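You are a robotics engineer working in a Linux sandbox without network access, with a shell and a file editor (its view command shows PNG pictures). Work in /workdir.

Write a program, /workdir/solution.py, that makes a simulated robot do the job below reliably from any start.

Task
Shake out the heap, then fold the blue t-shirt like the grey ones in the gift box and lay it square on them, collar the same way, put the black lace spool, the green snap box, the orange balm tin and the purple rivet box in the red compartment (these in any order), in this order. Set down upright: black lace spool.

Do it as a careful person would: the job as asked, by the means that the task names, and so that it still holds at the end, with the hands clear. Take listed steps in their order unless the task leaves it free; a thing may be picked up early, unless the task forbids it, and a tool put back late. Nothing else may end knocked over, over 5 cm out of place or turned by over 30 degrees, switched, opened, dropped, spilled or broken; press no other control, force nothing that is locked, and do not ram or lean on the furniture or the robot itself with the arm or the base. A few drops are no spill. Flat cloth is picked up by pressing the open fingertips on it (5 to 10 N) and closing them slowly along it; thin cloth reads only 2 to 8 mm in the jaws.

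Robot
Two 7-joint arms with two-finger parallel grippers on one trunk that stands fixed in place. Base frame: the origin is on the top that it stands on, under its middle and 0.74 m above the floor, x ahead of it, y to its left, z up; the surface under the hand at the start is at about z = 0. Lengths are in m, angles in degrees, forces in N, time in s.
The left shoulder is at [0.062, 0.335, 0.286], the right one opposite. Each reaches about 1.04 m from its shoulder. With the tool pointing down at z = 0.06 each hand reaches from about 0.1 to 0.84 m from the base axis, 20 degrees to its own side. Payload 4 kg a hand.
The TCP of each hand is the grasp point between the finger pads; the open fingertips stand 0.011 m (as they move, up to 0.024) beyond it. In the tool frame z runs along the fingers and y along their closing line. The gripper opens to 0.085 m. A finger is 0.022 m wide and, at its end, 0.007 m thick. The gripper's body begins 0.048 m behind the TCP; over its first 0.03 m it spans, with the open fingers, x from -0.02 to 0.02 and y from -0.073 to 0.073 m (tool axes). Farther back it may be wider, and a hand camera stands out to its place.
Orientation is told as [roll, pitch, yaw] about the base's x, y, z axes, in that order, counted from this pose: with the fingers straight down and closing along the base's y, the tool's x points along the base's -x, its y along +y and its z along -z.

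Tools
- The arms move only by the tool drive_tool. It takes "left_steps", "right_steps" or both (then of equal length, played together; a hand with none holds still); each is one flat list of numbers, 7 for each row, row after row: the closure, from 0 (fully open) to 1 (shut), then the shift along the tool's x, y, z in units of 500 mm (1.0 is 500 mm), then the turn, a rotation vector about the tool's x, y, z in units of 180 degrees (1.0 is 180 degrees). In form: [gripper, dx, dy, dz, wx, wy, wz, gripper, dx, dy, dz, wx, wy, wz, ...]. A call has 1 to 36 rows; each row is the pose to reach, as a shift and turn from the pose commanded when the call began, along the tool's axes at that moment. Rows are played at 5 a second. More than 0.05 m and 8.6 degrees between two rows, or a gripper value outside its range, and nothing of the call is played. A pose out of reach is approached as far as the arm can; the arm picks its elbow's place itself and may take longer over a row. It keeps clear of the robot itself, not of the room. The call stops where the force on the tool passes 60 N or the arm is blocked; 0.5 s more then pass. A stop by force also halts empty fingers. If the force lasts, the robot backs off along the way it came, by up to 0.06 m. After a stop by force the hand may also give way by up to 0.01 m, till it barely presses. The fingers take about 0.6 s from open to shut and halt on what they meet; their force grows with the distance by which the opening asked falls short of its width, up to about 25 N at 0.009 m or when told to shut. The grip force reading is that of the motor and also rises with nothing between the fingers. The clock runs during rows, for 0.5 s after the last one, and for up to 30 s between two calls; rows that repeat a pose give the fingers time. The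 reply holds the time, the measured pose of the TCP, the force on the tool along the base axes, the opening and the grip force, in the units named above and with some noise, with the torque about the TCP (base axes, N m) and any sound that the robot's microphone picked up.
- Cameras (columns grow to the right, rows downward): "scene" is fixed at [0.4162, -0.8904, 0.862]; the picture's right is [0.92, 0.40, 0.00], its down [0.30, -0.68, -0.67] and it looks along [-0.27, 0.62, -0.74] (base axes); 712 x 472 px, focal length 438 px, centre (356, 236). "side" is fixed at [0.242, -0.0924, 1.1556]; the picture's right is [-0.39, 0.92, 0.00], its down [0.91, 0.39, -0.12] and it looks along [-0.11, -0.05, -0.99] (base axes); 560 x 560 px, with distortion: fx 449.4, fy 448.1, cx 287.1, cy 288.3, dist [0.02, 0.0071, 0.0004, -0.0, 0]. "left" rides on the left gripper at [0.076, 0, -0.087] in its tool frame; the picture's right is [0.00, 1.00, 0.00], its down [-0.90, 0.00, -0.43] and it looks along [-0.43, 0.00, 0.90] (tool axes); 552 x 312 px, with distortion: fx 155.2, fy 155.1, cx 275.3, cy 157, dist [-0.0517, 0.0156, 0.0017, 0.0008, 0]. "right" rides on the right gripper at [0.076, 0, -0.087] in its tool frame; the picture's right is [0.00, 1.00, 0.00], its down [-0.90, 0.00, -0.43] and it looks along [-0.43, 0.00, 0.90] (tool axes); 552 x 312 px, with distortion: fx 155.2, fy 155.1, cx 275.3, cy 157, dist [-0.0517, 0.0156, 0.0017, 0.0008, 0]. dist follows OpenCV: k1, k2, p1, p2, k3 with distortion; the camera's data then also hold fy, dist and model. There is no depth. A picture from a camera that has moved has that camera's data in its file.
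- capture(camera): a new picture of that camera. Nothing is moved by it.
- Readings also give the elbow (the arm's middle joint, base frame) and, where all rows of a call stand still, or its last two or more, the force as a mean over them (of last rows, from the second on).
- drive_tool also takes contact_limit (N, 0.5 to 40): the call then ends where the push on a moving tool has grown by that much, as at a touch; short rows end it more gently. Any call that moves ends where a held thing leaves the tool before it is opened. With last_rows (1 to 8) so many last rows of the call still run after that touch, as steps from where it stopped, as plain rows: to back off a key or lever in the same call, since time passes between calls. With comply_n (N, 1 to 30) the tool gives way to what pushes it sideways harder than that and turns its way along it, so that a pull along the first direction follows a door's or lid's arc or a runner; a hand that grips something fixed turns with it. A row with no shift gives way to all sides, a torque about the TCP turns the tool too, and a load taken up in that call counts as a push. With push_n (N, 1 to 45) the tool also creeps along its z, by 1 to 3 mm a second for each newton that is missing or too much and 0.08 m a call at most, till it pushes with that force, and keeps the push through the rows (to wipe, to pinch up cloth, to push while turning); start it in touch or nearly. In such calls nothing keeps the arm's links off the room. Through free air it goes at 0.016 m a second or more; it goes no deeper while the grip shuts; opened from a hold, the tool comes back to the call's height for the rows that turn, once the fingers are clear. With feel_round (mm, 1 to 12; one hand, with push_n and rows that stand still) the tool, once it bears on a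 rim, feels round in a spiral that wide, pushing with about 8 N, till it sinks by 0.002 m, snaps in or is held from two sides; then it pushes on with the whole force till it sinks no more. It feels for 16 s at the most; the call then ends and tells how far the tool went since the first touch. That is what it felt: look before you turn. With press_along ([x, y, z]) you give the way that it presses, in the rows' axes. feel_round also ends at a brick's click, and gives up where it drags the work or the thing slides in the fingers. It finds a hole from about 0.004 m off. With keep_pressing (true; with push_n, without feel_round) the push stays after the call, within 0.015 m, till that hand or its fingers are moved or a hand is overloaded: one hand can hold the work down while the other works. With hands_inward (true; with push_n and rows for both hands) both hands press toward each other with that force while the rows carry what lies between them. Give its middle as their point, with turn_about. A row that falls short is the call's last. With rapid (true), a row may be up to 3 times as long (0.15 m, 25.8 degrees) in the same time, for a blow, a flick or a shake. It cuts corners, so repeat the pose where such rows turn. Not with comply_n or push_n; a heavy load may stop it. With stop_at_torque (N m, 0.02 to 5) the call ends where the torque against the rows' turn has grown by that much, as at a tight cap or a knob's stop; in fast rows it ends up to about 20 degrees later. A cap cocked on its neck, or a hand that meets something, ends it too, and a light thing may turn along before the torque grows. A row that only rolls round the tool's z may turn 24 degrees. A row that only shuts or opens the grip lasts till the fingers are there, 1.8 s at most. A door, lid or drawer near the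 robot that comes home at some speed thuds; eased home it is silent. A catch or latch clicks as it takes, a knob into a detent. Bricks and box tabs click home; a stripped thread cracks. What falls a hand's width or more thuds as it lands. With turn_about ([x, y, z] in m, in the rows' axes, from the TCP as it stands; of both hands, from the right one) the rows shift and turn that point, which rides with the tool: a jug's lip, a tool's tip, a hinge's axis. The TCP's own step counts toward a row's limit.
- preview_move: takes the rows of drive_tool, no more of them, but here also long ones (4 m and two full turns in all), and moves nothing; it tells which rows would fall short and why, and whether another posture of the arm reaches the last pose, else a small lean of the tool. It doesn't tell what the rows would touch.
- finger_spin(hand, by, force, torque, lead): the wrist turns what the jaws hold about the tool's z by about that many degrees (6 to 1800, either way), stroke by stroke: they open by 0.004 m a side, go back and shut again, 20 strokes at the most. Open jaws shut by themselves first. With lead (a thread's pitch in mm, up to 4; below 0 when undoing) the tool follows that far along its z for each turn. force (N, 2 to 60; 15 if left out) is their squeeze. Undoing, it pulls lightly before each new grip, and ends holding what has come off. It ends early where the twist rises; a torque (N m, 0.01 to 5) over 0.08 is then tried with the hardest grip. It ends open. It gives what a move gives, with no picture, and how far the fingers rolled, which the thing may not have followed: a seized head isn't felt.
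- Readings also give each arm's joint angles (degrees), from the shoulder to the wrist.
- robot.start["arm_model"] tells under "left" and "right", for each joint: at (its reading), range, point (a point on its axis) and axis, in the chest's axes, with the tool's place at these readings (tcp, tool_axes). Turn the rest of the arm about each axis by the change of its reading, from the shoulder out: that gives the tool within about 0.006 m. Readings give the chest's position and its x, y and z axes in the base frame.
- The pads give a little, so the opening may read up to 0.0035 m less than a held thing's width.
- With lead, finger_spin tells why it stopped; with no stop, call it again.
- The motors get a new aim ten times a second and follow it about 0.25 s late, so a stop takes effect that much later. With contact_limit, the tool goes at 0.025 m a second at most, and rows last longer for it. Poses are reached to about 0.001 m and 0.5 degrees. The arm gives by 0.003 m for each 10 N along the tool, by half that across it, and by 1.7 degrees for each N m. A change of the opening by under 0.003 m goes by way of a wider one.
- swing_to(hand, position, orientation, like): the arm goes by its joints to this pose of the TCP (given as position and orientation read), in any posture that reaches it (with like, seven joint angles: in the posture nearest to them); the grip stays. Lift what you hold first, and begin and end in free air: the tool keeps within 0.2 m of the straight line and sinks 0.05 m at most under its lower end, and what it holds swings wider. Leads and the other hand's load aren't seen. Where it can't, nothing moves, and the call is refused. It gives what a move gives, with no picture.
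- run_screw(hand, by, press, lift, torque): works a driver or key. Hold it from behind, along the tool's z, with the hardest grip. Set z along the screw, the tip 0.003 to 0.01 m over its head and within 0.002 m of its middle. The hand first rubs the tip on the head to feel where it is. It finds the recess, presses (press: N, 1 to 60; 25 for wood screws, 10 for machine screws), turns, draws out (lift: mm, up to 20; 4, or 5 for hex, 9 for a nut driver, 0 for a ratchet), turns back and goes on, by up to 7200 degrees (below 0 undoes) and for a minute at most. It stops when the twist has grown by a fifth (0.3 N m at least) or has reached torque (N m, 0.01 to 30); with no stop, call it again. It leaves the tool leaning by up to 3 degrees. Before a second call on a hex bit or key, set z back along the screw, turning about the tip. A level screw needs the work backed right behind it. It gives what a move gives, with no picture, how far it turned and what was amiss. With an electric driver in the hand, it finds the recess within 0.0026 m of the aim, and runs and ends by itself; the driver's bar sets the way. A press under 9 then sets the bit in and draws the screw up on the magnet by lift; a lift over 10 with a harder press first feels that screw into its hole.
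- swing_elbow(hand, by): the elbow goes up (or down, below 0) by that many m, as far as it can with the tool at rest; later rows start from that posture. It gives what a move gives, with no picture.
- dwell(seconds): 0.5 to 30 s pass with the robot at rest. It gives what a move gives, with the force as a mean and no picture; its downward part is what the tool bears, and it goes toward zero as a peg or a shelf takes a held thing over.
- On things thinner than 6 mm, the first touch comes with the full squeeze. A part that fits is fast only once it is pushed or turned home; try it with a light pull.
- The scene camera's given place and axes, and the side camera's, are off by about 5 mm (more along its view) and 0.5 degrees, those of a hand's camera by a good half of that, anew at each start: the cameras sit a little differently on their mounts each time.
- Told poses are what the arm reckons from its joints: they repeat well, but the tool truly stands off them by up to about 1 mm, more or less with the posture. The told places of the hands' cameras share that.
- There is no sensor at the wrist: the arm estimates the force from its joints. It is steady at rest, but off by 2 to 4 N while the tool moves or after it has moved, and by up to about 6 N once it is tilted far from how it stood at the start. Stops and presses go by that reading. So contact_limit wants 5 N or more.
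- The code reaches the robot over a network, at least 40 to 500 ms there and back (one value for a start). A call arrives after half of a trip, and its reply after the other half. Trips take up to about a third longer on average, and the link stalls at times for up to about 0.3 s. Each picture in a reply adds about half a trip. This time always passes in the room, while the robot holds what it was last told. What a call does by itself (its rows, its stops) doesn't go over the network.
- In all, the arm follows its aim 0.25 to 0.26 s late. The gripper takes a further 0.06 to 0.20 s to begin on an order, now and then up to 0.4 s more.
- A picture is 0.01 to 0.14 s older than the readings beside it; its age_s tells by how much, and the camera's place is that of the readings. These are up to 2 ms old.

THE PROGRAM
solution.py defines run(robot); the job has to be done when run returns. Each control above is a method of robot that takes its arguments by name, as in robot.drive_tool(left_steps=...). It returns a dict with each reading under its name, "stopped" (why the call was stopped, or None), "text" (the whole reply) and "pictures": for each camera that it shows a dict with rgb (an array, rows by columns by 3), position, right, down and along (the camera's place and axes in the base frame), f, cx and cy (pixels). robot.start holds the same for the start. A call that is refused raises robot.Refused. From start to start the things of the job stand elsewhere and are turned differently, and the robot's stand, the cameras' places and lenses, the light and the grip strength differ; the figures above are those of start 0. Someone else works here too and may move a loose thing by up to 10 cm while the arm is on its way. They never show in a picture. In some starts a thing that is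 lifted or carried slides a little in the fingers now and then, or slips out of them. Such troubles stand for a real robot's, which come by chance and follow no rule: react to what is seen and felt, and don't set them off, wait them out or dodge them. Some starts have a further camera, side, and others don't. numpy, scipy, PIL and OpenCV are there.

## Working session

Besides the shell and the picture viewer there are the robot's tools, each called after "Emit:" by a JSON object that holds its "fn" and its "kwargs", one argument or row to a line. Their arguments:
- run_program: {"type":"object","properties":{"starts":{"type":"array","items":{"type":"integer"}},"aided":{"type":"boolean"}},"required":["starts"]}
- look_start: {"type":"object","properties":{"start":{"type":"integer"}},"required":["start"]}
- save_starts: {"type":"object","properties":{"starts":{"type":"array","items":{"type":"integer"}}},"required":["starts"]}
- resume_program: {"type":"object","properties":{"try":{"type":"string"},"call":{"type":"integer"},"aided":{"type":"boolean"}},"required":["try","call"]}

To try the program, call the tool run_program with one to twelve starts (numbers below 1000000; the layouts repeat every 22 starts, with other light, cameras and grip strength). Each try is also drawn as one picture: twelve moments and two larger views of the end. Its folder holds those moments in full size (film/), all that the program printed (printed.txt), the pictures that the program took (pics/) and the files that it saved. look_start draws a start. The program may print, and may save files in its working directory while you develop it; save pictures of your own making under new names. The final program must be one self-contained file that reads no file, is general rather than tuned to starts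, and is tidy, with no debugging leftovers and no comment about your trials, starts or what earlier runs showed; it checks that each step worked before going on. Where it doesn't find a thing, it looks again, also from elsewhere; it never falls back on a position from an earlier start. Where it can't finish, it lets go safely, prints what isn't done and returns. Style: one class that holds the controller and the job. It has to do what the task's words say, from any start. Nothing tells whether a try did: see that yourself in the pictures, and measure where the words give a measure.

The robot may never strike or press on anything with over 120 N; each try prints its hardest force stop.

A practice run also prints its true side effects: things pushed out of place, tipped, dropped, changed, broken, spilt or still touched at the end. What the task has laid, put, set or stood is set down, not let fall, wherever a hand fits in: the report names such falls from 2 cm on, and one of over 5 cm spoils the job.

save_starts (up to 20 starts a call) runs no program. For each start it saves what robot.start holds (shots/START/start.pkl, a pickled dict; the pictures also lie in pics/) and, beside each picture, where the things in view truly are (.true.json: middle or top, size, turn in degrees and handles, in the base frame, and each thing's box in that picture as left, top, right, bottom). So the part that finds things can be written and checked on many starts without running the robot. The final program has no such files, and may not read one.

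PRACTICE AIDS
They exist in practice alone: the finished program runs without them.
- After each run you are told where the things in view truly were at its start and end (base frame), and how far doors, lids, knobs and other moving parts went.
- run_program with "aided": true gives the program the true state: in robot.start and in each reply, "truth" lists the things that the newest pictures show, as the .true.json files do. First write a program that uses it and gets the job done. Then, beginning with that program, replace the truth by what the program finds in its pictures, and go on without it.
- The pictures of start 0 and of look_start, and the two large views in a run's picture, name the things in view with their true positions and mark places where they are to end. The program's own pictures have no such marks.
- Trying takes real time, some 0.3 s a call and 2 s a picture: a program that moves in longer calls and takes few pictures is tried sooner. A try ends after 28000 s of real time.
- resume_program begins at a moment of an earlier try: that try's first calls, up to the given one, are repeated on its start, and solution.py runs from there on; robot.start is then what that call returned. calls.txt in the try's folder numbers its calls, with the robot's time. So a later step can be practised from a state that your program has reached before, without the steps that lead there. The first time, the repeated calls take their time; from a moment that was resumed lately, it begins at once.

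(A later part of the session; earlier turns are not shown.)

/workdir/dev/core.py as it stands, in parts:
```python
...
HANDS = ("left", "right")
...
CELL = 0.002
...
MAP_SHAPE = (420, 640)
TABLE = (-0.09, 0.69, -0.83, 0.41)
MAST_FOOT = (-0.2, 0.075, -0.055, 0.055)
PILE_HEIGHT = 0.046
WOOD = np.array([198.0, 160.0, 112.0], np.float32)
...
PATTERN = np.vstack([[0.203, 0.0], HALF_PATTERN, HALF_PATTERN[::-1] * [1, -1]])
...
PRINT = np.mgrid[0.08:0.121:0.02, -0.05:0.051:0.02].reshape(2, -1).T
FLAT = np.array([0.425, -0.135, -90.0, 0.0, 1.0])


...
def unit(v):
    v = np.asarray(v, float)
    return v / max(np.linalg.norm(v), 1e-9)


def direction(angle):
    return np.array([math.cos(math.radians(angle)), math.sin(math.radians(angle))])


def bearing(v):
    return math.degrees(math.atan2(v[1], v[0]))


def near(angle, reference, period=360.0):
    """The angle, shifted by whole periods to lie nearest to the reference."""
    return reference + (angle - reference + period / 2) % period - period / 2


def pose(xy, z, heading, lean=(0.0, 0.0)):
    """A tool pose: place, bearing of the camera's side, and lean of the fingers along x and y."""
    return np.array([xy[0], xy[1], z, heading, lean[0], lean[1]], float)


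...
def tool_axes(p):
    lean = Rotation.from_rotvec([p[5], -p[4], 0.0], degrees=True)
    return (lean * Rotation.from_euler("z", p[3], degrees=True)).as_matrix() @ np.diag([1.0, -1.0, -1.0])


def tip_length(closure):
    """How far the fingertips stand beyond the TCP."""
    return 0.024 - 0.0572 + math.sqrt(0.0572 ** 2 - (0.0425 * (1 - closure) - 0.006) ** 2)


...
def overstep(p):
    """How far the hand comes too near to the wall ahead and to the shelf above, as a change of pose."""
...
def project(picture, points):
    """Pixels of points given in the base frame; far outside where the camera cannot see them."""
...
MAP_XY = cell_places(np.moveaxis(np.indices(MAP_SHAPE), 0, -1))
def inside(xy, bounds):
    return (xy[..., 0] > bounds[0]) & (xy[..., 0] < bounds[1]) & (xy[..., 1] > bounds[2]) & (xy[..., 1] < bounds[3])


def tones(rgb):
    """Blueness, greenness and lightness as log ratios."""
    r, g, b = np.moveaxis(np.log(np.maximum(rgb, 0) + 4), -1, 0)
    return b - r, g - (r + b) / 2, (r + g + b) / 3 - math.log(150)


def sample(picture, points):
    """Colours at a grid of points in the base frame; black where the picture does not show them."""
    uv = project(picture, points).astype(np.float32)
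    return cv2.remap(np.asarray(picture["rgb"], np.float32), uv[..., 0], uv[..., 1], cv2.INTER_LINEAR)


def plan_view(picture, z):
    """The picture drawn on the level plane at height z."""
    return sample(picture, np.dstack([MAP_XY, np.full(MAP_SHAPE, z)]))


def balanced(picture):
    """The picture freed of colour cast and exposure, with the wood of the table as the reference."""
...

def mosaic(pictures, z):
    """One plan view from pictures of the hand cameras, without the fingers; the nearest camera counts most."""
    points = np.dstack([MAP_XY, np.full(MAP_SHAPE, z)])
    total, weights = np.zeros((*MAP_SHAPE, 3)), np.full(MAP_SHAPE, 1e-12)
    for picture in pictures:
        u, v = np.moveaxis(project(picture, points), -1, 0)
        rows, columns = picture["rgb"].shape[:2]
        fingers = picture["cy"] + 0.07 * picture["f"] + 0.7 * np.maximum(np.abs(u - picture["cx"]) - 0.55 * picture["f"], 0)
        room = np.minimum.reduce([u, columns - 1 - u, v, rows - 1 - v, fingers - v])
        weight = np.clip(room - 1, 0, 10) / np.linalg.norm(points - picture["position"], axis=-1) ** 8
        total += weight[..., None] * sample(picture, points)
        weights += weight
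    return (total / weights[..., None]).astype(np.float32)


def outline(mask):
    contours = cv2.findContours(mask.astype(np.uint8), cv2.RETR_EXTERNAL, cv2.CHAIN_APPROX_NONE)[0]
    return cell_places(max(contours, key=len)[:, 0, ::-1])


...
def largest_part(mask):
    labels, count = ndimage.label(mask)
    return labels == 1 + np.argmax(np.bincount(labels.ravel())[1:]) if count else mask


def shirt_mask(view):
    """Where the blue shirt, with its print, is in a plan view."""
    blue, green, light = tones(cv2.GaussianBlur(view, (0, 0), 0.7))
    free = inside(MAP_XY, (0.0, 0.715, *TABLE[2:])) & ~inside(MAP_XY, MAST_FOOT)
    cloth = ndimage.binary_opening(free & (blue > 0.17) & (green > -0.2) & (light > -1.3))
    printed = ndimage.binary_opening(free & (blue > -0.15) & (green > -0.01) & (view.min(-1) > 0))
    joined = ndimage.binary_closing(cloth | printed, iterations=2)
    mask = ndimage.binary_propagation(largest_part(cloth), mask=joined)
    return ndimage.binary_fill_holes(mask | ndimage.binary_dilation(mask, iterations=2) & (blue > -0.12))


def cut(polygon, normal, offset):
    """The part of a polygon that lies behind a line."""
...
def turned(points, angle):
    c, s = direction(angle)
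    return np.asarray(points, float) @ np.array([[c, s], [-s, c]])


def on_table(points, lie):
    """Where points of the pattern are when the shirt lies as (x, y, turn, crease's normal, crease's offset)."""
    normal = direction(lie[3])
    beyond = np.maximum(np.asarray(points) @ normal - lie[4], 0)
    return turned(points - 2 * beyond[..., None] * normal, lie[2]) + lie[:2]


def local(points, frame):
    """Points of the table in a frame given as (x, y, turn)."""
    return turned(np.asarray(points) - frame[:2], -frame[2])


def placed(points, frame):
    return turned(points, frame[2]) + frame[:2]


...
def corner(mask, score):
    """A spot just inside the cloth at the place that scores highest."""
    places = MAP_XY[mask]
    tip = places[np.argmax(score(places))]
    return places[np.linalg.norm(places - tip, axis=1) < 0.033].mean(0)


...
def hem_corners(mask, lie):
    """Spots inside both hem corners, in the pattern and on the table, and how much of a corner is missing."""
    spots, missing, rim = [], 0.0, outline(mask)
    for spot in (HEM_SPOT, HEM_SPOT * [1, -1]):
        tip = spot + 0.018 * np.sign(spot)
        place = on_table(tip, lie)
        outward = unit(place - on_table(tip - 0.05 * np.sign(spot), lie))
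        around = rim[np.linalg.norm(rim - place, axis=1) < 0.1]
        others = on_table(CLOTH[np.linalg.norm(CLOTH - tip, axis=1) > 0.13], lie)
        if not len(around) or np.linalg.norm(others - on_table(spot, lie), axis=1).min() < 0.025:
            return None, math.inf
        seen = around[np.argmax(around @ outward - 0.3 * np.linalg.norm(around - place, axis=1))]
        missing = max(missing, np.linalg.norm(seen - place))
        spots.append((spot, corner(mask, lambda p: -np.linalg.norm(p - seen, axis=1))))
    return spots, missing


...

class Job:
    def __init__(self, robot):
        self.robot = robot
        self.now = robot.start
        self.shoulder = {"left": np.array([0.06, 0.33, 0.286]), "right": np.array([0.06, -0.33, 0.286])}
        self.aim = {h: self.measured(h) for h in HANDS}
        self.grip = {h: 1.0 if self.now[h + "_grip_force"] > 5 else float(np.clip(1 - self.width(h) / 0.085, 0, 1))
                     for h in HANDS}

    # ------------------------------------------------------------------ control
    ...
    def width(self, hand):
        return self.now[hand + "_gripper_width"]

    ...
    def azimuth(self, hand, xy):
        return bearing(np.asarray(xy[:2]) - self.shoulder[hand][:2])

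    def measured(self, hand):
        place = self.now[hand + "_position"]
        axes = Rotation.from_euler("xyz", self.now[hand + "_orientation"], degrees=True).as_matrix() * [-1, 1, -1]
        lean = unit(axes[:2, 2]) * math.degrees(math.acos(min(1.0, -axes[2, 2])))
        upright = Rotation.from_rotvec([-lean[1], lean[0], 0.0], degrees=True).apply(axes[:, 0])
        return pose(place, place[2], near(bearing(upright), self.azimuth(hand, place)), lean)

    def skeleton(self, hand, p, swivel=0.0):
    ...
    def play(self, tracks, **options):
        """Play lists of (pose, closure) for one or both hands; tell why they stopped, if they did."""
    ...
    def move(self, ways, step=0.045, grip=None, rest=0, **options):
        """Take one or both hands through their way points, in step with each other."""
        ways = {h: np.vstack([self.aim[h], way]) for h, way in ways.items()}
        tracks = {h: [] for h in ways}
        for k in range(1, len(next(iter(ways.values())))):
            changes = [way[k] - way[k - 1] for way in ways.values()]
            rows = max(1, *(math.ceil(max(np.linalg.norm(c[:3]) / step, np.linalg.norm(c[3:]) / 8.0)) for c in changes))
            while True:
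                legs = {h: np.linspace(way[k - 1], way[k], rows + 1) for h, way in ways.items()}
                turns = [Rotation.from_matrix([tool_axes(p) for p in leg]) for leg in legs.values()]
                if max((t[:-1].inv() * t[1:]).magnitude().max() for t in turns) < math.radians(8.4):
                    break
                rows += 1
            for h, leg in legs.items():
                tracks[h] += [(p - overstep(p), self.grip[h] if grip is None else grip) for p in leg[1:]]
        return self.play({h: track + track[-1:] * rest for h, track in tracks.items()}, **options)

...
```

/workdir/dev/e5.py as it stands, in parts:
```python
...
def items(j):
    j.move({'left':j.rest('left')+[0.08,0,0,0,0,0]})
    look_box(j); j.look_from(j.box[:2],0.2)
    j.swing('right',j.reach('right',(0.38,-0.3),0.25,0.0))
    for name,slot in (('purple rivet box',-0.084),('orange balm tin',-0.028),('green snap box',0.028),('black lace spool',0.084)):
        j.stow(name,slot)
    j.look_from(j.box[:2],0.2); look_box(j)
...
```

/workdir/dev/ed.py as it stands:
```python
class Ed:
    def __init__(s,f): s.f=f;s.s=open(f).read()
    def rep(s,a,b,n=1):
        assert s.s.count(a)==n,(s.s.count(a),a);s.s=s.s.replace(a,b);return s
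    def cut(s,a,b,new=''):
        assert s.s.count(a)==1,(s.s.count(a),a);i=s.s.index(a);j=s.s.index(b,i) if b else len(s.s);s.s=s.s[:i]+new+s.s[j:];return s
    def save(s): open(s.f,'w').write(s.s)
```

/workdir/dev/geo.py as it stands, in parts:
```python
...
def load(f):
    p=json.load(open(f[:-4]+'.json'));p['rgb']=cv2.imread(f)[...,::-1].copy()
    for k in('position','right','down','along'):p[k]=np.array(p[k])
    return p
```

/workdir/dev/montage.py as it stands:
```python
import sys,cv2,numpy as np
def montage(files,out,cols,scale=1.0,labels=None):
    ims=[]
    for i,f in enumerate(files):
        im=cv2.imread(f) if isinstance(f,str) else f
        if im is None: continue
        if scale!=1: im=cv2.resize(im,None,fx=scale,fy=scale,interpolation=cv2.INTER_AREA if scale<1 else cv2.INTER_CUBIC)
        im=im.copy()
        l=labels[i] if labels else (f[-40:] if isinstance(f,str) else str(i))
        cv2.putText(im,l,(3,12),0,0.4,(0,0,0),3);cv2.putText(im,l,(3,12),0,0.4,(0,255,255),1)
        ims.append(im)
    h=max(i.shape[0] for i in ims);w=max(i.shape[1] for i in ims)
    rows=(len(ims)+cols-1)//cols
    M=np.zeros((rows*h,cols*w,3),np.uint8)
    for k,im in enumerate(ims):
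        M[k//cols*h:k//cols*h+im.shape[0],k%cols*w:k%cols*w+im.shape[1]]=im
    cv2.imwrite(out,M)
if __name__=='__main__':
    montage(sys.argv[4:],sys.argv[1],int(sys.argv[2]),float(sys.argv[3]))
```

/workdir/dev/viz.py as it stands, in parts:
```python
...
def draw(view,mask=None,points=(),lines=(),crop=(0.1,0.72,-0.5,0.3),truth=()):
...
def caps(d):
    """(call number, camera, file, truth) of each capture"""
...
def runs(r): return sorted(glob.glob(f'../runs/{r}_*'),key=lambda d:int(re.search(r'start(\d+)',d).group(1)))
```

View /workdir/dev/m1.png

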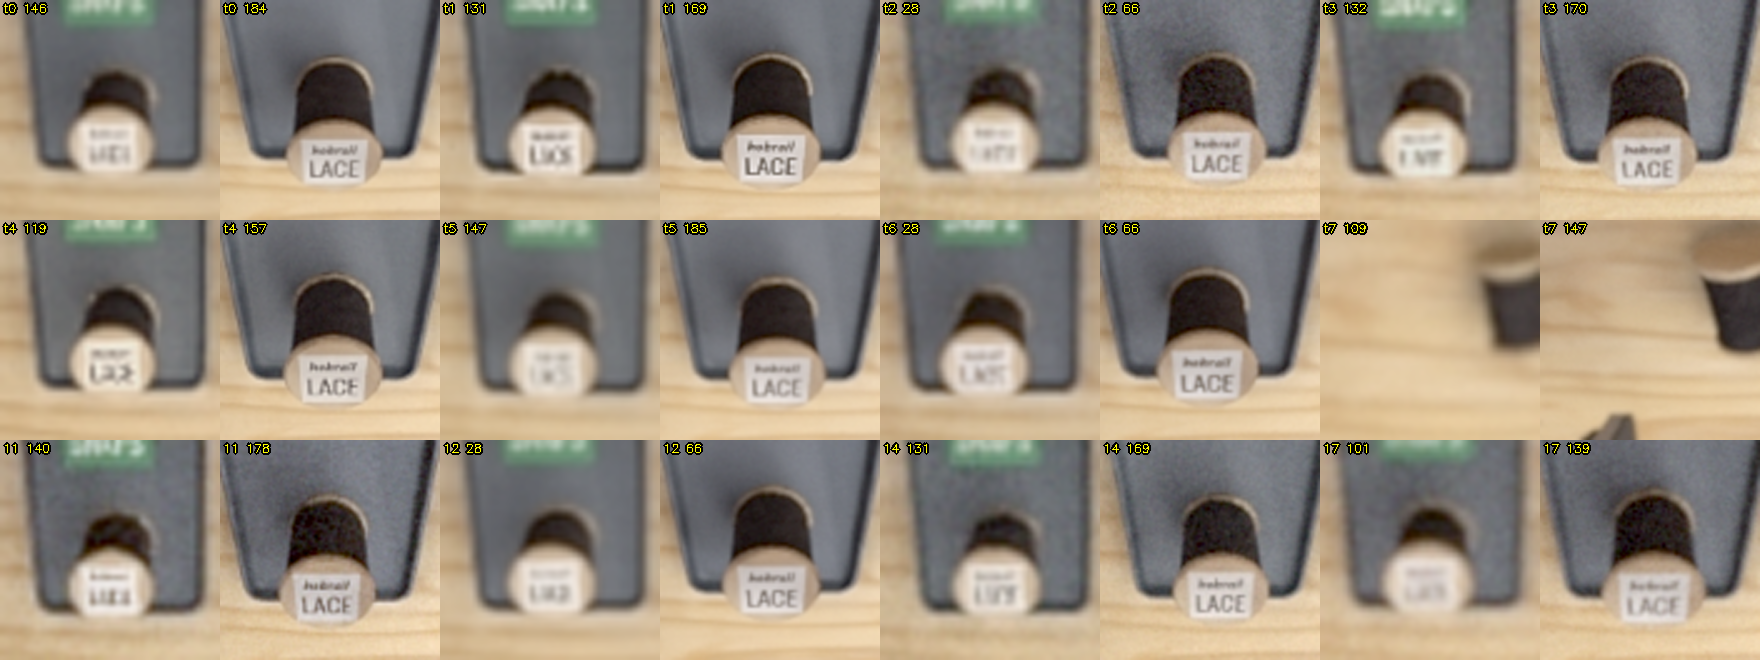

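```bash
cd /workdir/dev; cp core.py core_v2.py; cp job.py job_v2.py; cat > p1.py <<'E'
from ed import Ed
e=Ed('core.py')
e.rep('''FLAT = np.array([0.425, -0.135, -90.0, 0.0, 1.0])
''','''FLAT = np.array([0.43, -0.16, -90.0, 0.0, 1.0])
BITE = 0.022
FOLD_TILT = 45
CORNER_TURN = 40
CARRY_TILT = 40

# The small things as convex parts round their middles, each with its paint.
BARE, COLOURED, LABEL, NO_LABEL = range(1, 5)
RING = np.array([(math.cos(a), math.sin(a), z) for a in np.arange(16) * math.pi / 8 for z in (-1, 1)])
CUBE = np.array(list(itertools.product((-1, 1), repeat=3)))
SPOOL = "black lace spool"
THINGS = {
    "purple rivet box": [(CUBE * [0.017, 0.02, 0.018], COLOURED)],
    "orange balm tin": [(RING * [0.0195, 0.0195, 0.017], COLOURED)],
    "green snap box": [(CUBE * [0.017, 0.02, 0.018], COLOURED)],
    SPOOL: [(RING * [0.017, 0.017, 0.021], COLOURED),
            (RING * [0.019, 0.019, 0.002] + [0, 0, 0.023], BARE), (RING * [0.012, 0.012, 0] + [0, 0, 0.025], LABEL),
            (RING * [0.019, 0.019, 0.002] - [0, 0, 0.023], BARE), (RING * [0.012, 0.012, 0] - [0, 0, 0.025], NO_LABEL)],
}
SLOTS = dict(zip(THINGS, (-0.084, -0.028, 0.028, 0.084)))
LOOKOUTS = [(0.18, 0.16), (0.42, 0.05), (0.42, -0.3), (0.36, -0.6), (0.2, -0.12)]
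RECTANGLE = np.array([[1, 1], [-1, 1], [-1, -1], [1, -1]]) / 2
''')
e.rep('''def tip_length(closure):''','''def pose_of(place, axes, heading):
    """The pose with these tool axes, its heading counted near the given one."""
    lean = unit(axes[:2, 2]) * math.degrees(math.acos(min(1.0, -axes[2, 2])))
    upright = Rotation.from_rotvec([-lean[1], lean[0], 0.0], degrees=True).apply(axes[:, 0])
    return pose(place, place[2], near(bearing(upright), heading), lean)


def tilted(p, lean):
    """The pose turned about a level axis, so that the fingers lean further along x and y."""
    turn = Rotation.from_rotvec([lean[1], -lean[0], 0.0], degrees=True)
    return pose_of(p[:3], turn.as_matrix() @ tool_axes(p), p[3])


def closure_for(opening):
    return float(np.clip(1 - opening / 0.085, 0, 1))


def tip_length(closure):''')
e.cut('def mosaic(pictures, z):','def outline(mask):','''def clear_view(picture, u, v):
    """How many pixels a place in a hand camera's picture is from its border and from the fingers."""
    rows, columns = picture["rgb"].shape[:2]
    fingers = picture["cy"] + 0.07 * picture["f"] + 0.7 * np.maximum(np.abs(u - picture["cx"]) - 0.55 * picture["f"], 0)
    return np.minimum.reduce([u, columns - 1 - u, v, rows - 1 - v, fingers - v])


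def mosaic(pictures, z):
    """One plan view from pictures of the hand cameras, without the fingers; the nearest camera counts most."""
    points = np.dstack([MAP_XY, np.full(MAP_SHAPE, z)])
    total, weights = np.zeros((*MAP_SHAPE, 3)), np.full(MAP_SHAPE, 1e-12)
    for picture in pictures:
        room = clear_view(picture, *np.moveaxis(project(picture, points), -1, 0))
        weight = np.clip(room - 1, 0, 10) / np.linalg.norm(points - picture["position"], axis=-1) ** 8
        total += weight[..., None] * sample(picture, points)
        weights += weight
    return (total / weights[..., None]).astype(np.float32)


''')
e.cut('def shirt_mask(view):','    joined = ','''def shirt_mask(view, tray):
    """Where the blue shirt, with its print, is in a plan view; the dark tray must not pass for cloth."""
    blue, green, light = tones(cv2.GaussianBlur(view, (0, 0), 0.7))
    free = inside(MAP_XY, (TABLE[0], 0.715, *TABLE[2:])) & ~inside(MAP_XY, MAST_FOOT)
    cloth = ndimage.binary_opening(free & (green > -0.2) & np.where(tray, (blue > 0.28) & (green > -0.08) & (light > -0.6),
                                                                    (blue > 0.17) & (light > -1.3)))
    printed = ndimage.binary_opening(free & ~tray & (blue > -0.15) & (green > -0.01) & (view.min(-1) > 0))
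''')
e.rep('''& (blue > -0.12))
''','''& (blue > -0.12) & (light > -1.3))
''')
e.rep('''        spots.append((spot, corner(mask, lambda p: -np.linalg.norm(p - seen, axis=1))))''',
'''        to_edge = on_table(spot - [0.006, 0], lie) - on_table(spot, lie)
        spots.append((spot, corner(mask, lambda p: -np.linalg.norm(p - seen, axis=1)) + to_edge))''')
e.rep('''class Job:
''','''def extent(points, axis, at, band=0.004):
    """Where a shape begins and ends along one axis, at a value of the other coordinate."""
    line = points[np.abs(points[:, 1 - axis] - at) < band, axis]
    return (line.min(), line.max()) if len(line) else (0.0, 0.0)


def middle_line(mask, lie):
    """The frame of the flat shirt, through its neck and the middle of its hem, and how far its shoulders are off."""
    cloth = local(MAP_XY[mask], lie)
    across = np.arange(-0.12, 0.121, 0.004)
    seen = np.array([extent(cloth, 0, v, 0.002)[1] for v in across])
    gaps = {shift: seen - np.interp(np.abs(across - shift), PATTERN[:4, 1], PATTERN[:4, 0])
            for shift in np.arange(-0.03, 0.031, 0.002)}
    shift = min(gaps, key=lambda s: np.std(gaps[s] - np.polyval(np.polyfit(across, gaps[s], 1), across)))
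    neck = placed([PATTERN[0, 0] + np.median(gaps[shift]), shift], lie)
    turn = near(bearing(neck - placed([-0.18, np.mean(extent(cloth, 1, -0.18, 0.02))], lie)), FLAT[2])
    return np.array([*(neck - PATTERN[0, 0] * direction(turn)), turn, *FLAT[3:]]), np.std(gaps[shift])


def squared(mask, turn):
    """The rectangle that a shape fills, turned by about this much: its frame, its size and how far the shape juts out."""
    places = MAP_XY[mask]

    def bounds(angle):
        return np.percentile(turned(places, -angle), [2, 98], axis=0)

    turn = min(turn + np.arange(-20, 20.1, 0.5), key=lambda angle: np.ptp(bounds(angle), axis=0) @ [1, 2])
    frame = np.array([*turned(bounds(turn).mean(0), turn), turn])
    size = np.ptp(bounds(turn), axis=0) / 0.96
    return frame, size, (np.abs(local(places, frame)) - size / 2).max()


def find_compartment(picture):
    """The middle of the red compartment, the bearing of its short side, and its size; None if it is not in view."""
    blue, green, _ = tones(mosaic([picture], 0.004))
    red = largest_part(ndimage.binary_opening((blue < -0.6) & (green < -0.3) & inside(MAP_XY, TABLE)))
    if red.sum() * CELL ** 2 < 0.006:
        return None
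    middle, size, turn = cv2.minAreaRect(MAP_XY[red].astype(np.float32))
    return np.array([*middle, near(turn + 90 * (size[0] > size[1]), 0, 180)]), np.sort(size)


def find_pile(picture, box):
    """The frame and the size of the top grey shirt, whose collar is at the compartment."""
    view = mosaic([picture], PILE_HEIGHT)
    blue, _, light = tones(cv2.GaussianBlur(view, (0, 0), 1.0))
    in_box = local(MAP_XY, box)
    core = inside(in_box, (-0.26, -0.11, -0.07, 0.07))
    grey = (blue > np.median(blue[core]) - 0.1) & (light > np.median(light[core]) - 0.5)
    grey = ndimage.binary_fill_holes((grey | core) & inside(in_box, (-0.325, -0.045, -0.122, 0.122)))
    return squared(largest_part(ndimage.binary_opening(grey, iterations=4)), box[2])[:2]


def paints(rgb, name):
    """Where a picture has the colour of a thing, and where it has the white of a label."""
    blue, green, light = tones(rgb)
    colour = {"purple": (green < -0.15) & (blue > -0.25) & (light > -2.0),
              "orange": (blue < -0.95) & (green > -0.28),
              "green": (green > 0.13) & (blue > -0.4) & (light > -2.0),
              "black": (light < -1.55) & (blue < 0.05) & (green < 0.08) & (rgb.max(-1) > 0)}[name.split()[0]]
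    return colour, (blue > -0.25) & (light > -0.55) & (np.abs(green) < 0.08)


def solid(name, stand, floor):
    """The parts of a thing that stands as (x, y, turn, tip) on a floor; tipped, its top points along the turn."""
    turn = Rotation.from_euler("yz", [stand[3], stand[2]], degrees=True).as_matrix()
    parts = [(points @ turn.T, paint) for points, paint in THINGS[name]]
    lowest = min(points[:, 2].min() for points, _ in parts)
    return [(points + [*stand[:2], floor - lowest], paint) for points, paint in parts]


def fit_thing(picture, name, guess, floor):
    """How a thing stands near a guessed place, and the share of its picture that this explains."""
    zoom = 3
    around = project(picture, [*guess, floor + 0.02] + CUBE * [0.04, 0.04, 0.03])
    first = around.min(0)
    u, v = np.meshgrid(*(np.arange(a, b, 1 / zoom, dtype=np.float32) for a, b in zip(first, around.max(0))))
    colour, white = paints(cv2.remap(np.asarray(picture["rgb"], np.float32), u, v, cv2.INTER_LINEAR), name)
    clear = clear_view(picture, u, v) > 0
    colour = largest_part(ndimage.binary_fill_holes(ndimage.binary_closing(colour & clear, iterations=zoom)))

    def match(stand):
        drawn = np.zeros(u.shape, np.uint8)
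        parts = sorted(solid(name, stand, floor), key=lambda part: -np.linalg.norm(part[0].mean(0) - picture["position"]))
        for points, paint in parts:
            hull = cv2.convexHull(np.round((project(picture, points) - first) * zoom * 16).astype(np.int32))
            cv2.fillConvexPoly(drawn, hull, paint, shift=4)
        hits = (drawn == COLOURED) & colour | (drawn == LABEL) & white | (drawn == NO_LABEL) & ~white & ~colour
        return np.count_nonzero(hits) / (np.count_nonzero(colour | (drawn > BARE) & clear) + 1)

    if "box" in name:
        starts = [(turn, 0) for turn in (0, 45, 90, 135)]
    else:
        starts = [(0, 0), (0, 180)][:1 + (name == SPOOL)] + [(turn, 90) for turn in range(0, 360, 45)]
    fits = []
    for turn, tip in starts:
        simplex = [*guess, turn] + np.vstack([np.zeros(3), np.diag([0.008, 0.008, 20])])
        best = optimize.minimize(lambda s: -match([*s, tip]), simplex[0], method="Nelder-Mead",
                                 options={"initial_simplex": simplex, "maxfev": 60})
        fits.append((-best.fun - 0.03 * (tip > 0), np.array([*best.x, tip])))
    return max(fits, key=lambda fit: fit[0])


def find_thing(picture, name, floor_at):
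    """How a thing stands, as (x, y, turn, tip); None if the picture does not show it."""
    colour = ndimage.binary_opening(paints(mosaic([picture], 0.02), name)[0], iterations=2)
    nearby = np.linalg.norm(MAP_XY - picture["position"][:2], axis=-1) < 1.5 * picture["position"][2]
    labels, count = ndimage.label(colour & nearby & inside(MAP_XY, TABLE) & ~inside(MAP_XY, MAST_FOOT))
    areas = np.bincount(labels.ravel()) * CELL ** 2
    fits = [(0.6, None)]
    for k in sorted(range(1, count + 1), key=lambda k: abs(math.log(areas[k] / 0.0015)))[:3]:
        if 0.0002 < areas[k] < 0.007:
            guess = MAP_XY[labels == k].mean(0)
            fits.append(fit_thing(picture, name, guess, floor_at(guess)))
    return max(fits, key=lambda fit: fit[0])[1]


class Job:
''')
e.rep('''        self.grip = {h: 1.0 if self.now[h + "_grip_force"] > 5 else float(np.clip(1 - self.width(h) / 0.085, 0, 1))
                     for h in HANDS}
''','''        self.grip = {h: 1.0 if self.now[h + "_grip_force"] > 5 else closure_for(self.width(h)) for h in HANDS}
        self.stands = {}
        self.tray = np.zeros(MAP_SHAPE, bool)
        self.box = self.box_size = self.pile = self.pile_size = None
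''')
e.rep('''        lean = unit(axes[:2, 2]) * math.degrees(math.acos(min(1.0, -axes[2, 2])))
        upright = Rotation.from_rotvec([-lean[1], lean[0], 0.0], degrees=True).apply(axes[:, 0])
        return pose(place, place[2], near(bearing(upright), self.azimuth(hand, place)), lean)
''','''        return pose_of(place, axes, self.azimuth(hand, place))
''')
e.cut('''                legs = {h: np.linspace''','''        return self.play({h: track + track''','''                legs = {h: np.array([p - overstep(p) for p in np.linspace(way[k - 1], way[k], rows + 1)])
                        for h, way in ways.items()}
                turns = [Rotation.from_matrix([tool_axes(p) for p in leg]) for leg in legs.values()]
                longest = max(np.linalg.norm(np.diff(leg[:, :3], axis=0), axis=1).max() for leg in legs.values())
                if longest < 0.046 and max((t[:-1].inv() * t[1:]).magnitude().max() for t in turns) < math.radians(8.4):
                    break
                rows += 1
            for h, leg in legs.items():
                tracks[h] += [(p, self.grip[h] if grip is None else grip) for p in leg[1:]]
''')
e.save()
E
python3 p1.py; cat > t14.py <<'E'
import sys,cv2,numpy as np,time
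from viz import *
np.set_printoptions(suppress=True,precision=1,linewidth=200)
X=dict(zip(C.THINGS,(0.271,0.199,0.127,0.055)))
ft=C.fit_thing;last=[]
def f2(*a):
    r=ft(*a);last.append(r[0]);return r
C.fit_thing=f2
t0=time.time();k=0
for d in runs('007'):
    cs=[c for c in caps(d) if c[1]=='right']
    P=[(n,load(f)) for n,c,f,t in cs[-24:]]
    P=[(n,C.balanced(p)) for n,p in P if p['position'][1]>0.1]
    s=d[-2:]
    for name,i in list(zip(C.THINGS,(0,0,0,0)))+list(zip(C.THINGS,(1,3,5,7))):
        if i>=len(P): continue
        last.clear();r=C.find_thing(P[i][1],name,lambda g:0.004);k+=1
        s+=' | '+name[0]+(' none' if r is None else ' %d %d %d %d'%(*np.round((r[:2]-[X[name],0.185])*1000),C.near(r[2],0,180)*('box' in name or r[3]==90),r[3]))+' '+'/'.join('%d'%(100*v) for v in last)
    print(s)
print((time.time()-t0)/k)
E
python3 t14.py
```

```text
t0 | p -1 1 0 0 87 | o -2 2 0 0 84 | g -2 1 1 0 90 | b 0 1 0 0 160 | p 0 1 0 0 96 | o -5 0 0 0 79 | g -2 0 0 0 97 | b -1 1 0 0 95
t1 | p 1 -1 0 0 89 | o 1 -2 0 0 83 | g -1 -1 2 0 92 | b 2 -1 0 0 165 | p 2 1 0 0 96 | o -2 0 0 0 67 | g 0 0 0 0 97 | b 0 1 0 0 95
t2 | p 3 0 0 0 86 | o 2 -1 0 0 77 | g -1 1 1 0 90 | b 0 1 0 0 155 | p 2 -1 0 0 92 | o -2 -2 0 0 68 | g 1 -2 1 0 96 | b 2 -1 0 0 95
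t3 | p 3 6 1 0 85 | o 1 5 0 0 87 | g -2 5 4 0 91 | b 0 4 0 0 152 | p -1 5 0 0 93 | o -4 4 0 0 70 | g -2 3 0 0 93 | b -1 2 0 0 95
t4 | p 2 0 0 0 89 | o 2 0 0 0 83 | g -1 1 5 0 91/45/46 | b 3 1 0 0 151 | p 1 0 0 0 97 | o none 54 | g 1 0 0 0 97 | b 1 0 0 0 96
t5 | p 0 -3 0 0 87 | o 0 -3 0 0 85 | g -3 -1 3 0 91 | b 0 -1 0 0 149 | p 0 -1 0 0 96 | o -4 -2 0 0 71 | g -1 -1 0 0 97 | b -1 -1 0 0 95
t6 | p 3 4 0 0 84 | o 2 2 0 0 79 | g 0 4 2 0 91 | b 3 4 0 0 148 | p 3 3 -1 0 94 | o -1 3 0 0 74 | g 1 2 1 0 96 | b 2 3 0 0 96
t7 | p -91 -132 46 0 83 | o none 54 | g 30 -62 2 0 88 | b -2 -41 0 180 121 | p none  | o none  | g none 
11 | p 0 3 0 0 87 | o 0 1 0 0 82 | g -2 2 2 0 93 | b -1 2 0 0 163 | p 0 2 0 0 95 | o -3 2 0 0 71 | g 13 6 1 0 96/96 | b 0 2 0 0 93
12 | p 3 2 0 0 88 | o 2 0 0 0 76 | g 1 1 3 0 91 | b 3 1 0 0 151 | p 4 1 0 0 95 | o 1 1 0 0 70 | g 4 1 0 0 97 | b 4 1 0 0 95
14 | p 1 -2 0 0 87 | o -1 -2 0 0 76 | g -1 -2 5 0 92 | b 2 -1 0 0 151 | p 1 -2 0 0 96 | o -2 -3 0 0 63 | g 3 -3 0 0 96 | b 1 -2 0 0 93
17 | p 6 2 0 0 83 | o 3 2 0 0 86 | g 0 2 1 0 91 | b 1 2 0 0 146 | p 2 0 -2 0 92 | o -2 0 0 0 63 | g 0 0 1 0 93 | b 2 0 0 0 95
0.33528648677625156
```

```bash
cd /workdir/dev; python3 - <<'E'
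from ed import Ed
e=Ed('core.py')
e.rep('"orange": (blue < -0.95) & (green > -0.28),','"orange": (blue < -0.4) & (green > -0.28) & (green < -0.1 - 0.14 * blue),')
e.rep('return np.count_nonzero(hits) / ','return np.count_nonzero(hits & clear) / ')
e.save()
E
cat > t15.py <<'E'
import sys,cv2,numpy as np,time,pickle
from viz import *
B=pickle.load(open('boxes.pkl','rb'))
ft=C.fit_thing;last=[]
def f2(*a):
    r=ft(*a);last.append(round(r[0],2));return r
C.fit_thing=f2
L=[];N=[]
for d in runs('007'):
    s=int(d.split('start')[1])
    cs=[c for c in caps(d) if c[1]=='right']
    A=[(n,C.balanced(load(f))) for n,c,f,t in cs[-24:]]
    P=[(n,p) for n,p in A if p['position'][1]>0.1]
    out=[]
    for i in (0,3):
        last.clear();r=C.find_thing(P[i][1],'orange balm tin',lambda g:0.004);out.append((None if r is None else np.round((r[:2]-[.199,.185])*1000).astype(int).tolist(),[float(x) for x in last]))
    n,p=[(n,p) for n,p in A if p['position'][1]<-0.5 and p['position'][2]>0.44][0]
    r=C.find_compartment(p)
    box,size=r;pile,ps=C.find_pile(p,box)
    print(s,*out,'box',np.round((box-B[s])*[1000,1000,1],1),size.round(3),'pile',C.local(pile[:2],box).round(3),round(pile[2]-box[2],1),ps.round(3))
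    L.append(draw(C.mosaic([p],0.046),None,[],[C.placed(C.RECTANGLE*ps,pile)],(-0.08,0.37,-0.78,-0.38)));N.append(str(s))
    if s in (1,2):
        for n,p in A[-5:-2]:
            last.clear();r=C.find_thing(p,C.SPOOL,lambda g:0.0);print('   spool',n,p['position'].round(2),r if r is None else r.round(3).tolist(),[float(x) for x in last])
    else:
        o=[]
        for name in C.THINGS:
            last.clear();r=C.find_thing(A[-2][1],name,lambda g:0.004);o.append((None if r is None else np.round((C.local(r[:2],box)-[0,C.SLOTS[name]])*1000).astype(int).tolist(),[float(x) for x in last]))
        print('   in box',*o)
montage(L,'m1.png',4,1,N)
E
python3 t15.py | tr -d ','
```

```text
0 ([-2 2] [0.89]) ([-2 0] [0.98]) box [-0.2  1.9  0. ] [0.064 0.244] pile [-0.181 -0.   ] -0.5 [0.22  0.195]
   in box ([3 -7] [0.8]) ([0 -2] [0.9 0.22 0.52]) ([-1 -2] [0.97]) (None [])
1 ([1 -1] [0.89]) ([0 0] [0.98]) box [ 3. -3. -1.] [0.062 0.244] pile [-0.185 -0.001] 1.0 [0.219 0.196]
   spool 169 [0.16 0.19 0.16] [0.053 0.185 10.755 0.0] [0.95]
   spool 173 [ 0.5  -0.35  0.14] [0.407 -0.221 138.299 90.0] [0.77]
   spool 176 [ 0.5  -0.34  0.34] [0.376 -0.2 15.161 180.0] [0.75 0.46]
2 ([2 1] [0.87]) ([1 -2] [0.96]) box [ 3.5 -2.1  0.3] [0.062 0.246] pile [-0.185  0.   ] -0.5 [0.221 0.197]
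   spool 66 [0.16 0.18 0.17] [0.054 0.184 16.773 0.0] [0.95]
   spool 70 [ 0.5  -0.29  0.12] [0.413 -0.176 136.105 90.0] [0.78]
   spool 73 [ 0.5  -0.29  0.32] [0.383 -0.145 11.911 180.0] [0.74]
3 ([0 5] [0.85]) ([-1 4] [0.96]) box [ 4.6  3.4 -0.5] [0.064 0.249] pile [-0.185 -0.001] 0.0 [0.221 0.197]
   in box ([-3 -5] [0.94]) ([-2 -5] [0.84 0.25]) ([-3 -2] [0.96]) (None [0.46 0.44])
4 ([2 1] [0.88]) ([0 0] [0.98]) box [ 4.  -1.  -0.1] [0.064 0.246] pile [-0.183  0.001] -0.5 [0.22  0.197]
   in box ([-2 0] [0.97]) ([-3 -2] [0.89 0.65 0.25]) ([0 0] [0.95 0.95]) (None [])
5 ([0 -1] [0.86]) ([-1 -1] [0.97]) box [ 0.6 -2.8  0.1] [0.063 0.246] pile [-0.183  0.   ] -0.5 [0.22  0.196]
   in box ([0 -2] [0.9]) ([0 -3] [0.82 0.24]) ([-3 -1] [0.97]) (None [0.48])
6 ([3 5] [0.86]) ([1 3] [0.96]) box [3.6 3.3 0.4] [0.062 0.247] pile [-0.186 -0.   ] -0.5 [0.221 0.197]
   in box ([-2 -9] [0.92]) ([0 -7] [0.82 0.22 0.25]) ([1 -3] [0.97]) (None [])
7 ([29 -69] [0.97]) (None []) box [ 0.4  5.  -0.5] [0.06  0.239] pile [-0.18  0.  ] -0.5 [0.218 0.194]
   in box ([-2 -4] [0.94]) ([-1 -5] [0.84]) ([-1 -4] [0.95]) (None [0.57])
11 ([0 2] [0.87]) ([-1 2] [0.97]) box [0.3 3.7 0.7] [0.064 0.248] pile [-0.181 -0.   ] -0.5 [0.218 0.195]
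   in box ([-4 -5] [0.92]) ([-5 -4] [0.88 0.22]) (None []) ([-7 -157] [0.77])
12 ([3 2] [0.89]) ([3 1] [0.97]) box [4.6 1.9 0.4] [0.062 0.245] pile [-0.184 -0.001] -0.5 [0.219 0.196]
   in box ([-4 -4] [0.97]) ([-1 -7] [0.86 0.22]) ([-2 -3] [0.97]) (None [])
14 ([1 -2] [0.9]) ([1 -3] [0.98]) box [ 3.2 -2.1 -0.3] [0.063 0.244] pile [-0.18 -0.  ] 0.5 [0.218 0.195]
   in box ([1 -4] [0.94]) ([2 -1] [0.86 0.22]) (None []) (None [])
17 ([5 3] [0.82]) ([1 0] [0.94]) box [ 8.2 -0.6 -0.5] [0.062 0.248] pile [-0.188 -0.001] 0.0 [0.221 0.198]
   in box ([-2 -9] [0.9]) ([-2 -4] [0.79 0.25 0.22]) ([-3 -4] [0.95]) (None [])
```

View /workdir/dev/m1.png

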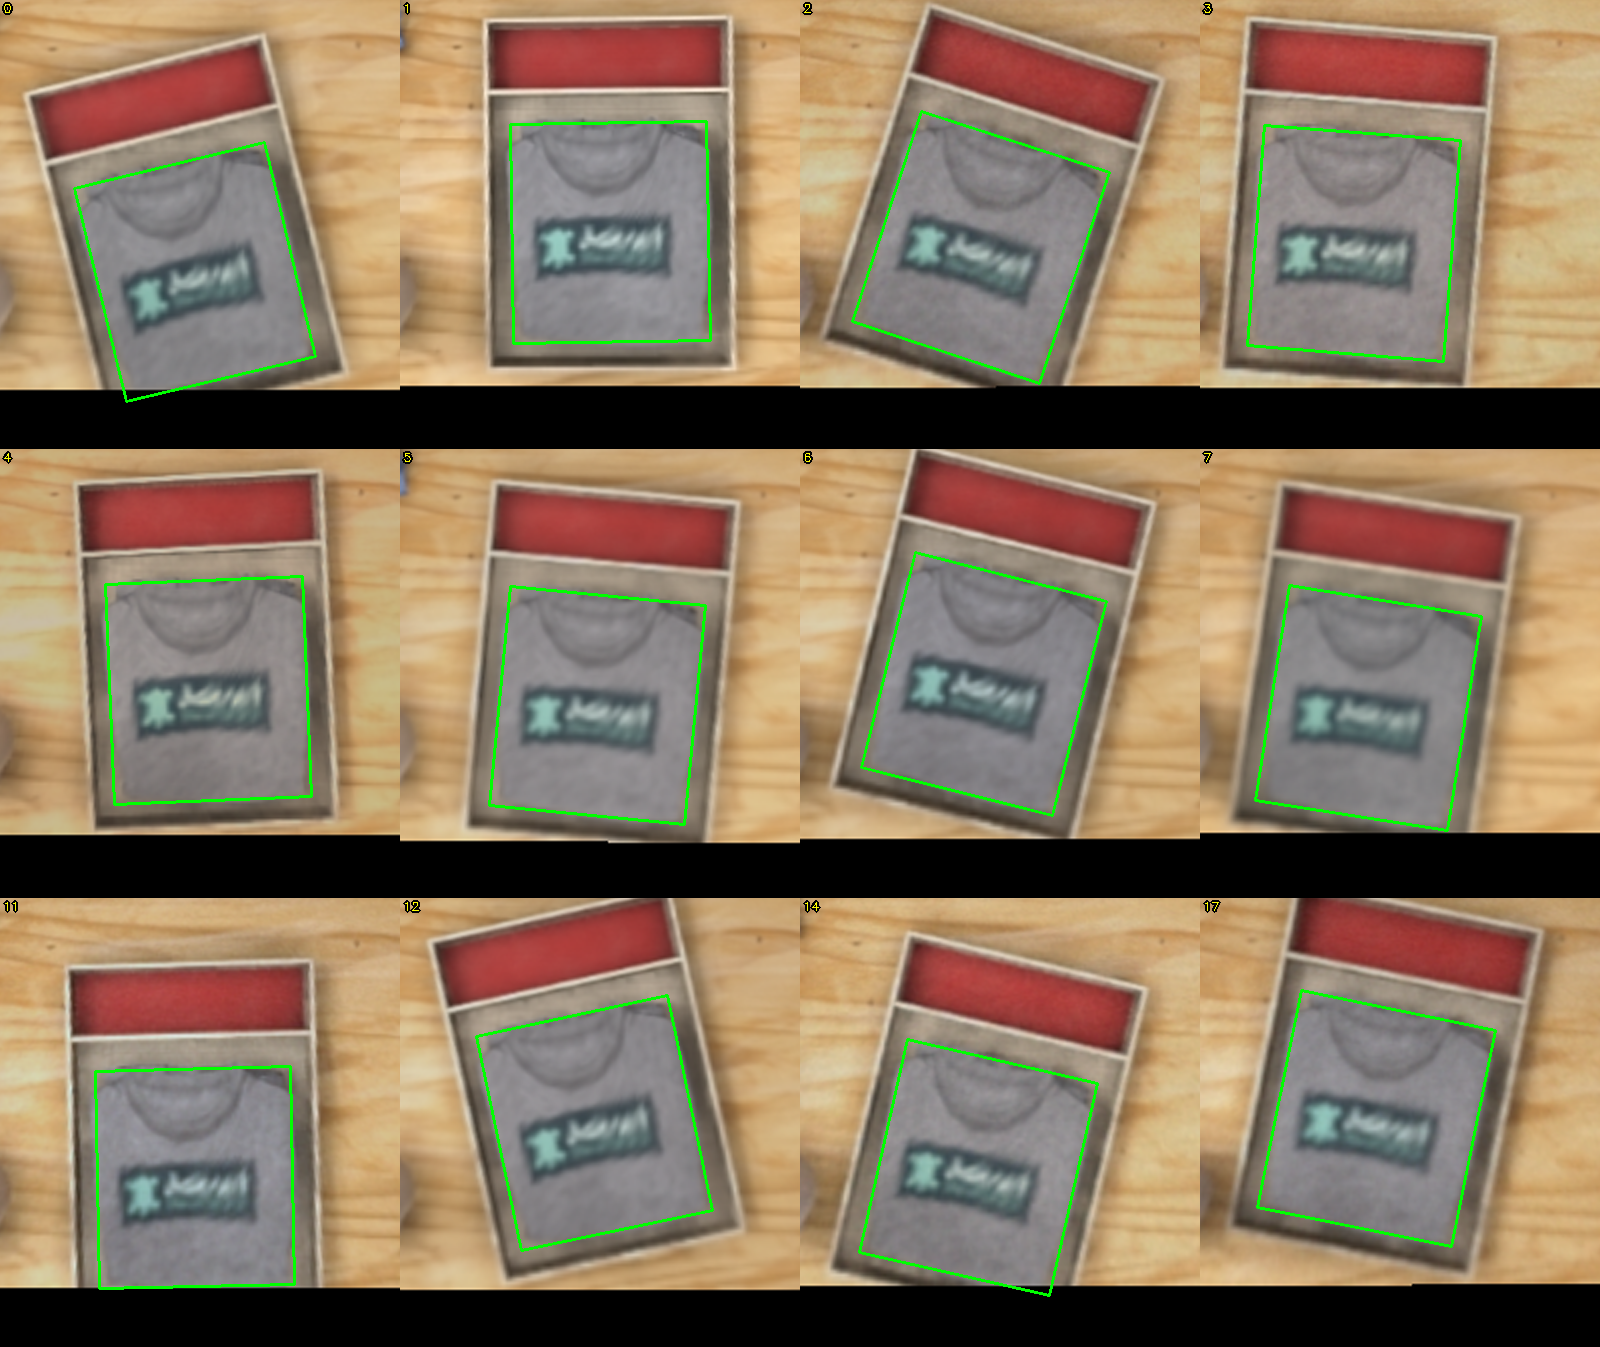

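```bash
cd /workdir/dev; cat > t16.py <<'E'
import sys,cv2,numpy as np,time,pickle
from viz import *
B=pickle.load(open('boxes.pkl','rb'))
L=[];N=[]
for s in (4,12,2,17):
    d=f'../runs/007_start{s}'
    A=[(n,C.balanced(load(f))) for n,c,f,t in [c for c in caps(d) if c[1]=='right'][-24:]]
    A=[(n,p) for n,p in A if p['position'][1]<-0.45]
    hi=[p for n,p in A if p['position'][2]>0.44][0];lo=[p for n,p in A if 0.25<p['position'][2]<0.3][0];lo2=[p for n,p in A if p['position'][2]<0.22][1]
    box=np.array(B[s]);core=C.inside(C.local(C.MAP_XY,box),(-0.24,-0.14,-0.08,0.08))
    out=[]
    for a,b in ((hi,lo),(hi,lo2)):
        sc={z:np.corrcoef(C.plan_view(a,z)[core][:,1],C.plan_view(b,z)[core][:,1])[0,1] for z in np.arange(0.02,0.06,0.002)}
        out.append(round(float(max(sc,key=sc.get)),3))
    print(s,out)
    if s in(4,12):
        L.append(cv2.resize(np.clip(lo['rgb'][40:250,170:390,::-1],0,255).astype(np.uint8),None,fx=3.5,fy=3.5,interpolation=cv2.INTER_CUBIC));N.append(str(s))
montage(L,'m1.png',2,1,N)
E
python3 t16.py
```

```text
4 [0.04, 0.05]
12 [0.036, 0.038]
2 [0.036, 0.056]
17 [0.044, 0.042]
```

View /workdir/dev/m1.png

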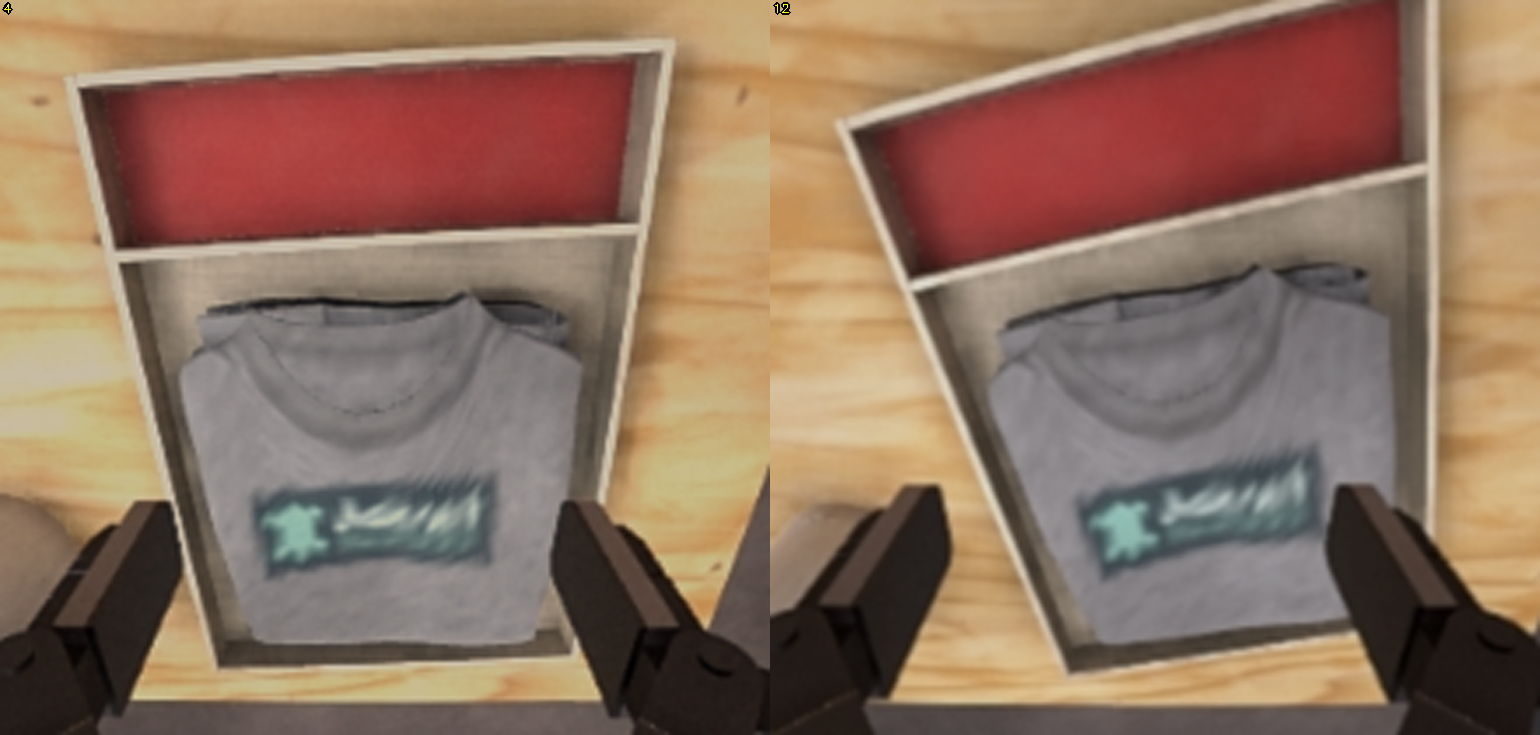

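```bash
cd /workdir/dev; python3 - <<'E'
from ed import Ed
e=Ed('core.py')
e.cut('        hits = (drawn == COLOURED)','    if "box" in name','''        hits = (drawn == COLOURED) & colour | (drawn == LABEL) & white
        asked = colour | (drawn == COLOURED) | (drawn == LABEL) | (drawn == NO_LABEL) & white
        return np.count_nonzero(hits & clear) / (np.count_nonzero(asked & clear) + 1)

''')
e.rep('PILE_HEIGHT = 0.046','PILE_HEIGHT = 0.042')
e.save()
E
cat > t17.py <<'E'
import sys,cv2,numpy as np,time,pickle
from viz import *
L=[];N=[]
for s,i in ((1,-4),(1,-3),(1,-1),(2,-4),(2,-3),(11,-2),(0,-2),(0,-1)):
    d=f'../runs/007_start{s}'
    n,c,f,t=[c for c in caps(d) if c[1]=='right'][i];p=C.balanced(load(f))
    r=C.find_thing(p,C.SPOOL,lambda g:0.0);print(s,n,r if r is None else r.round(3).tolist())
    if r is None: r=np.array([0.253,-0.452,0,0]) if s==0 else np.array([.38,-.2,0,0])
    u,v=C.project(p,[*r[:2],0.02]);z=5;U,V=np.meshgrid(np.arange(u-40,u+40,1/z,dtype=np.float32)[:400],np.arange(v-40,v+40,1/z,dtype=np.float32)[:400])
    rgb=cv2.remap(p['rgb'],U,V,1);im=(255*(np.clip(rgb,0,255)/255)**0.6).astype(np.uint8)[...,::-1].copy()
    for m,col in zip(C.paints(rgb,C.SPOOL),((0,0,255),(255,0,0))): cv2.drawContours(im,cv2.findContours(m.astype(np.uint8),1,1)[0],-1,col,1)
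    for pts,_ in C.solid(C.SPOOL,r,0): cv2.polylines(im,[cv2.convexHull(((C.project(p,pts)-[u-40,v-40])*z).astype(np.int32))],True,(0,255,0),1)
    L.append(im);N.append(f'{s} {n}')
montage(L,'m1.png',4,1,N)
E
python3 t17.py
```

```text
1 173 [0.407, -0.221, 138.822, 90.0]
1 176 [0.375, -0.2, 16.304, 180.0]
1 180 None
2 70 [0.413, -0.176, 135.193, 90.0]
2 73 [0.383, -0.145, 10.274, 180.0]
11 188 None
0 194 None
0 196 None
```

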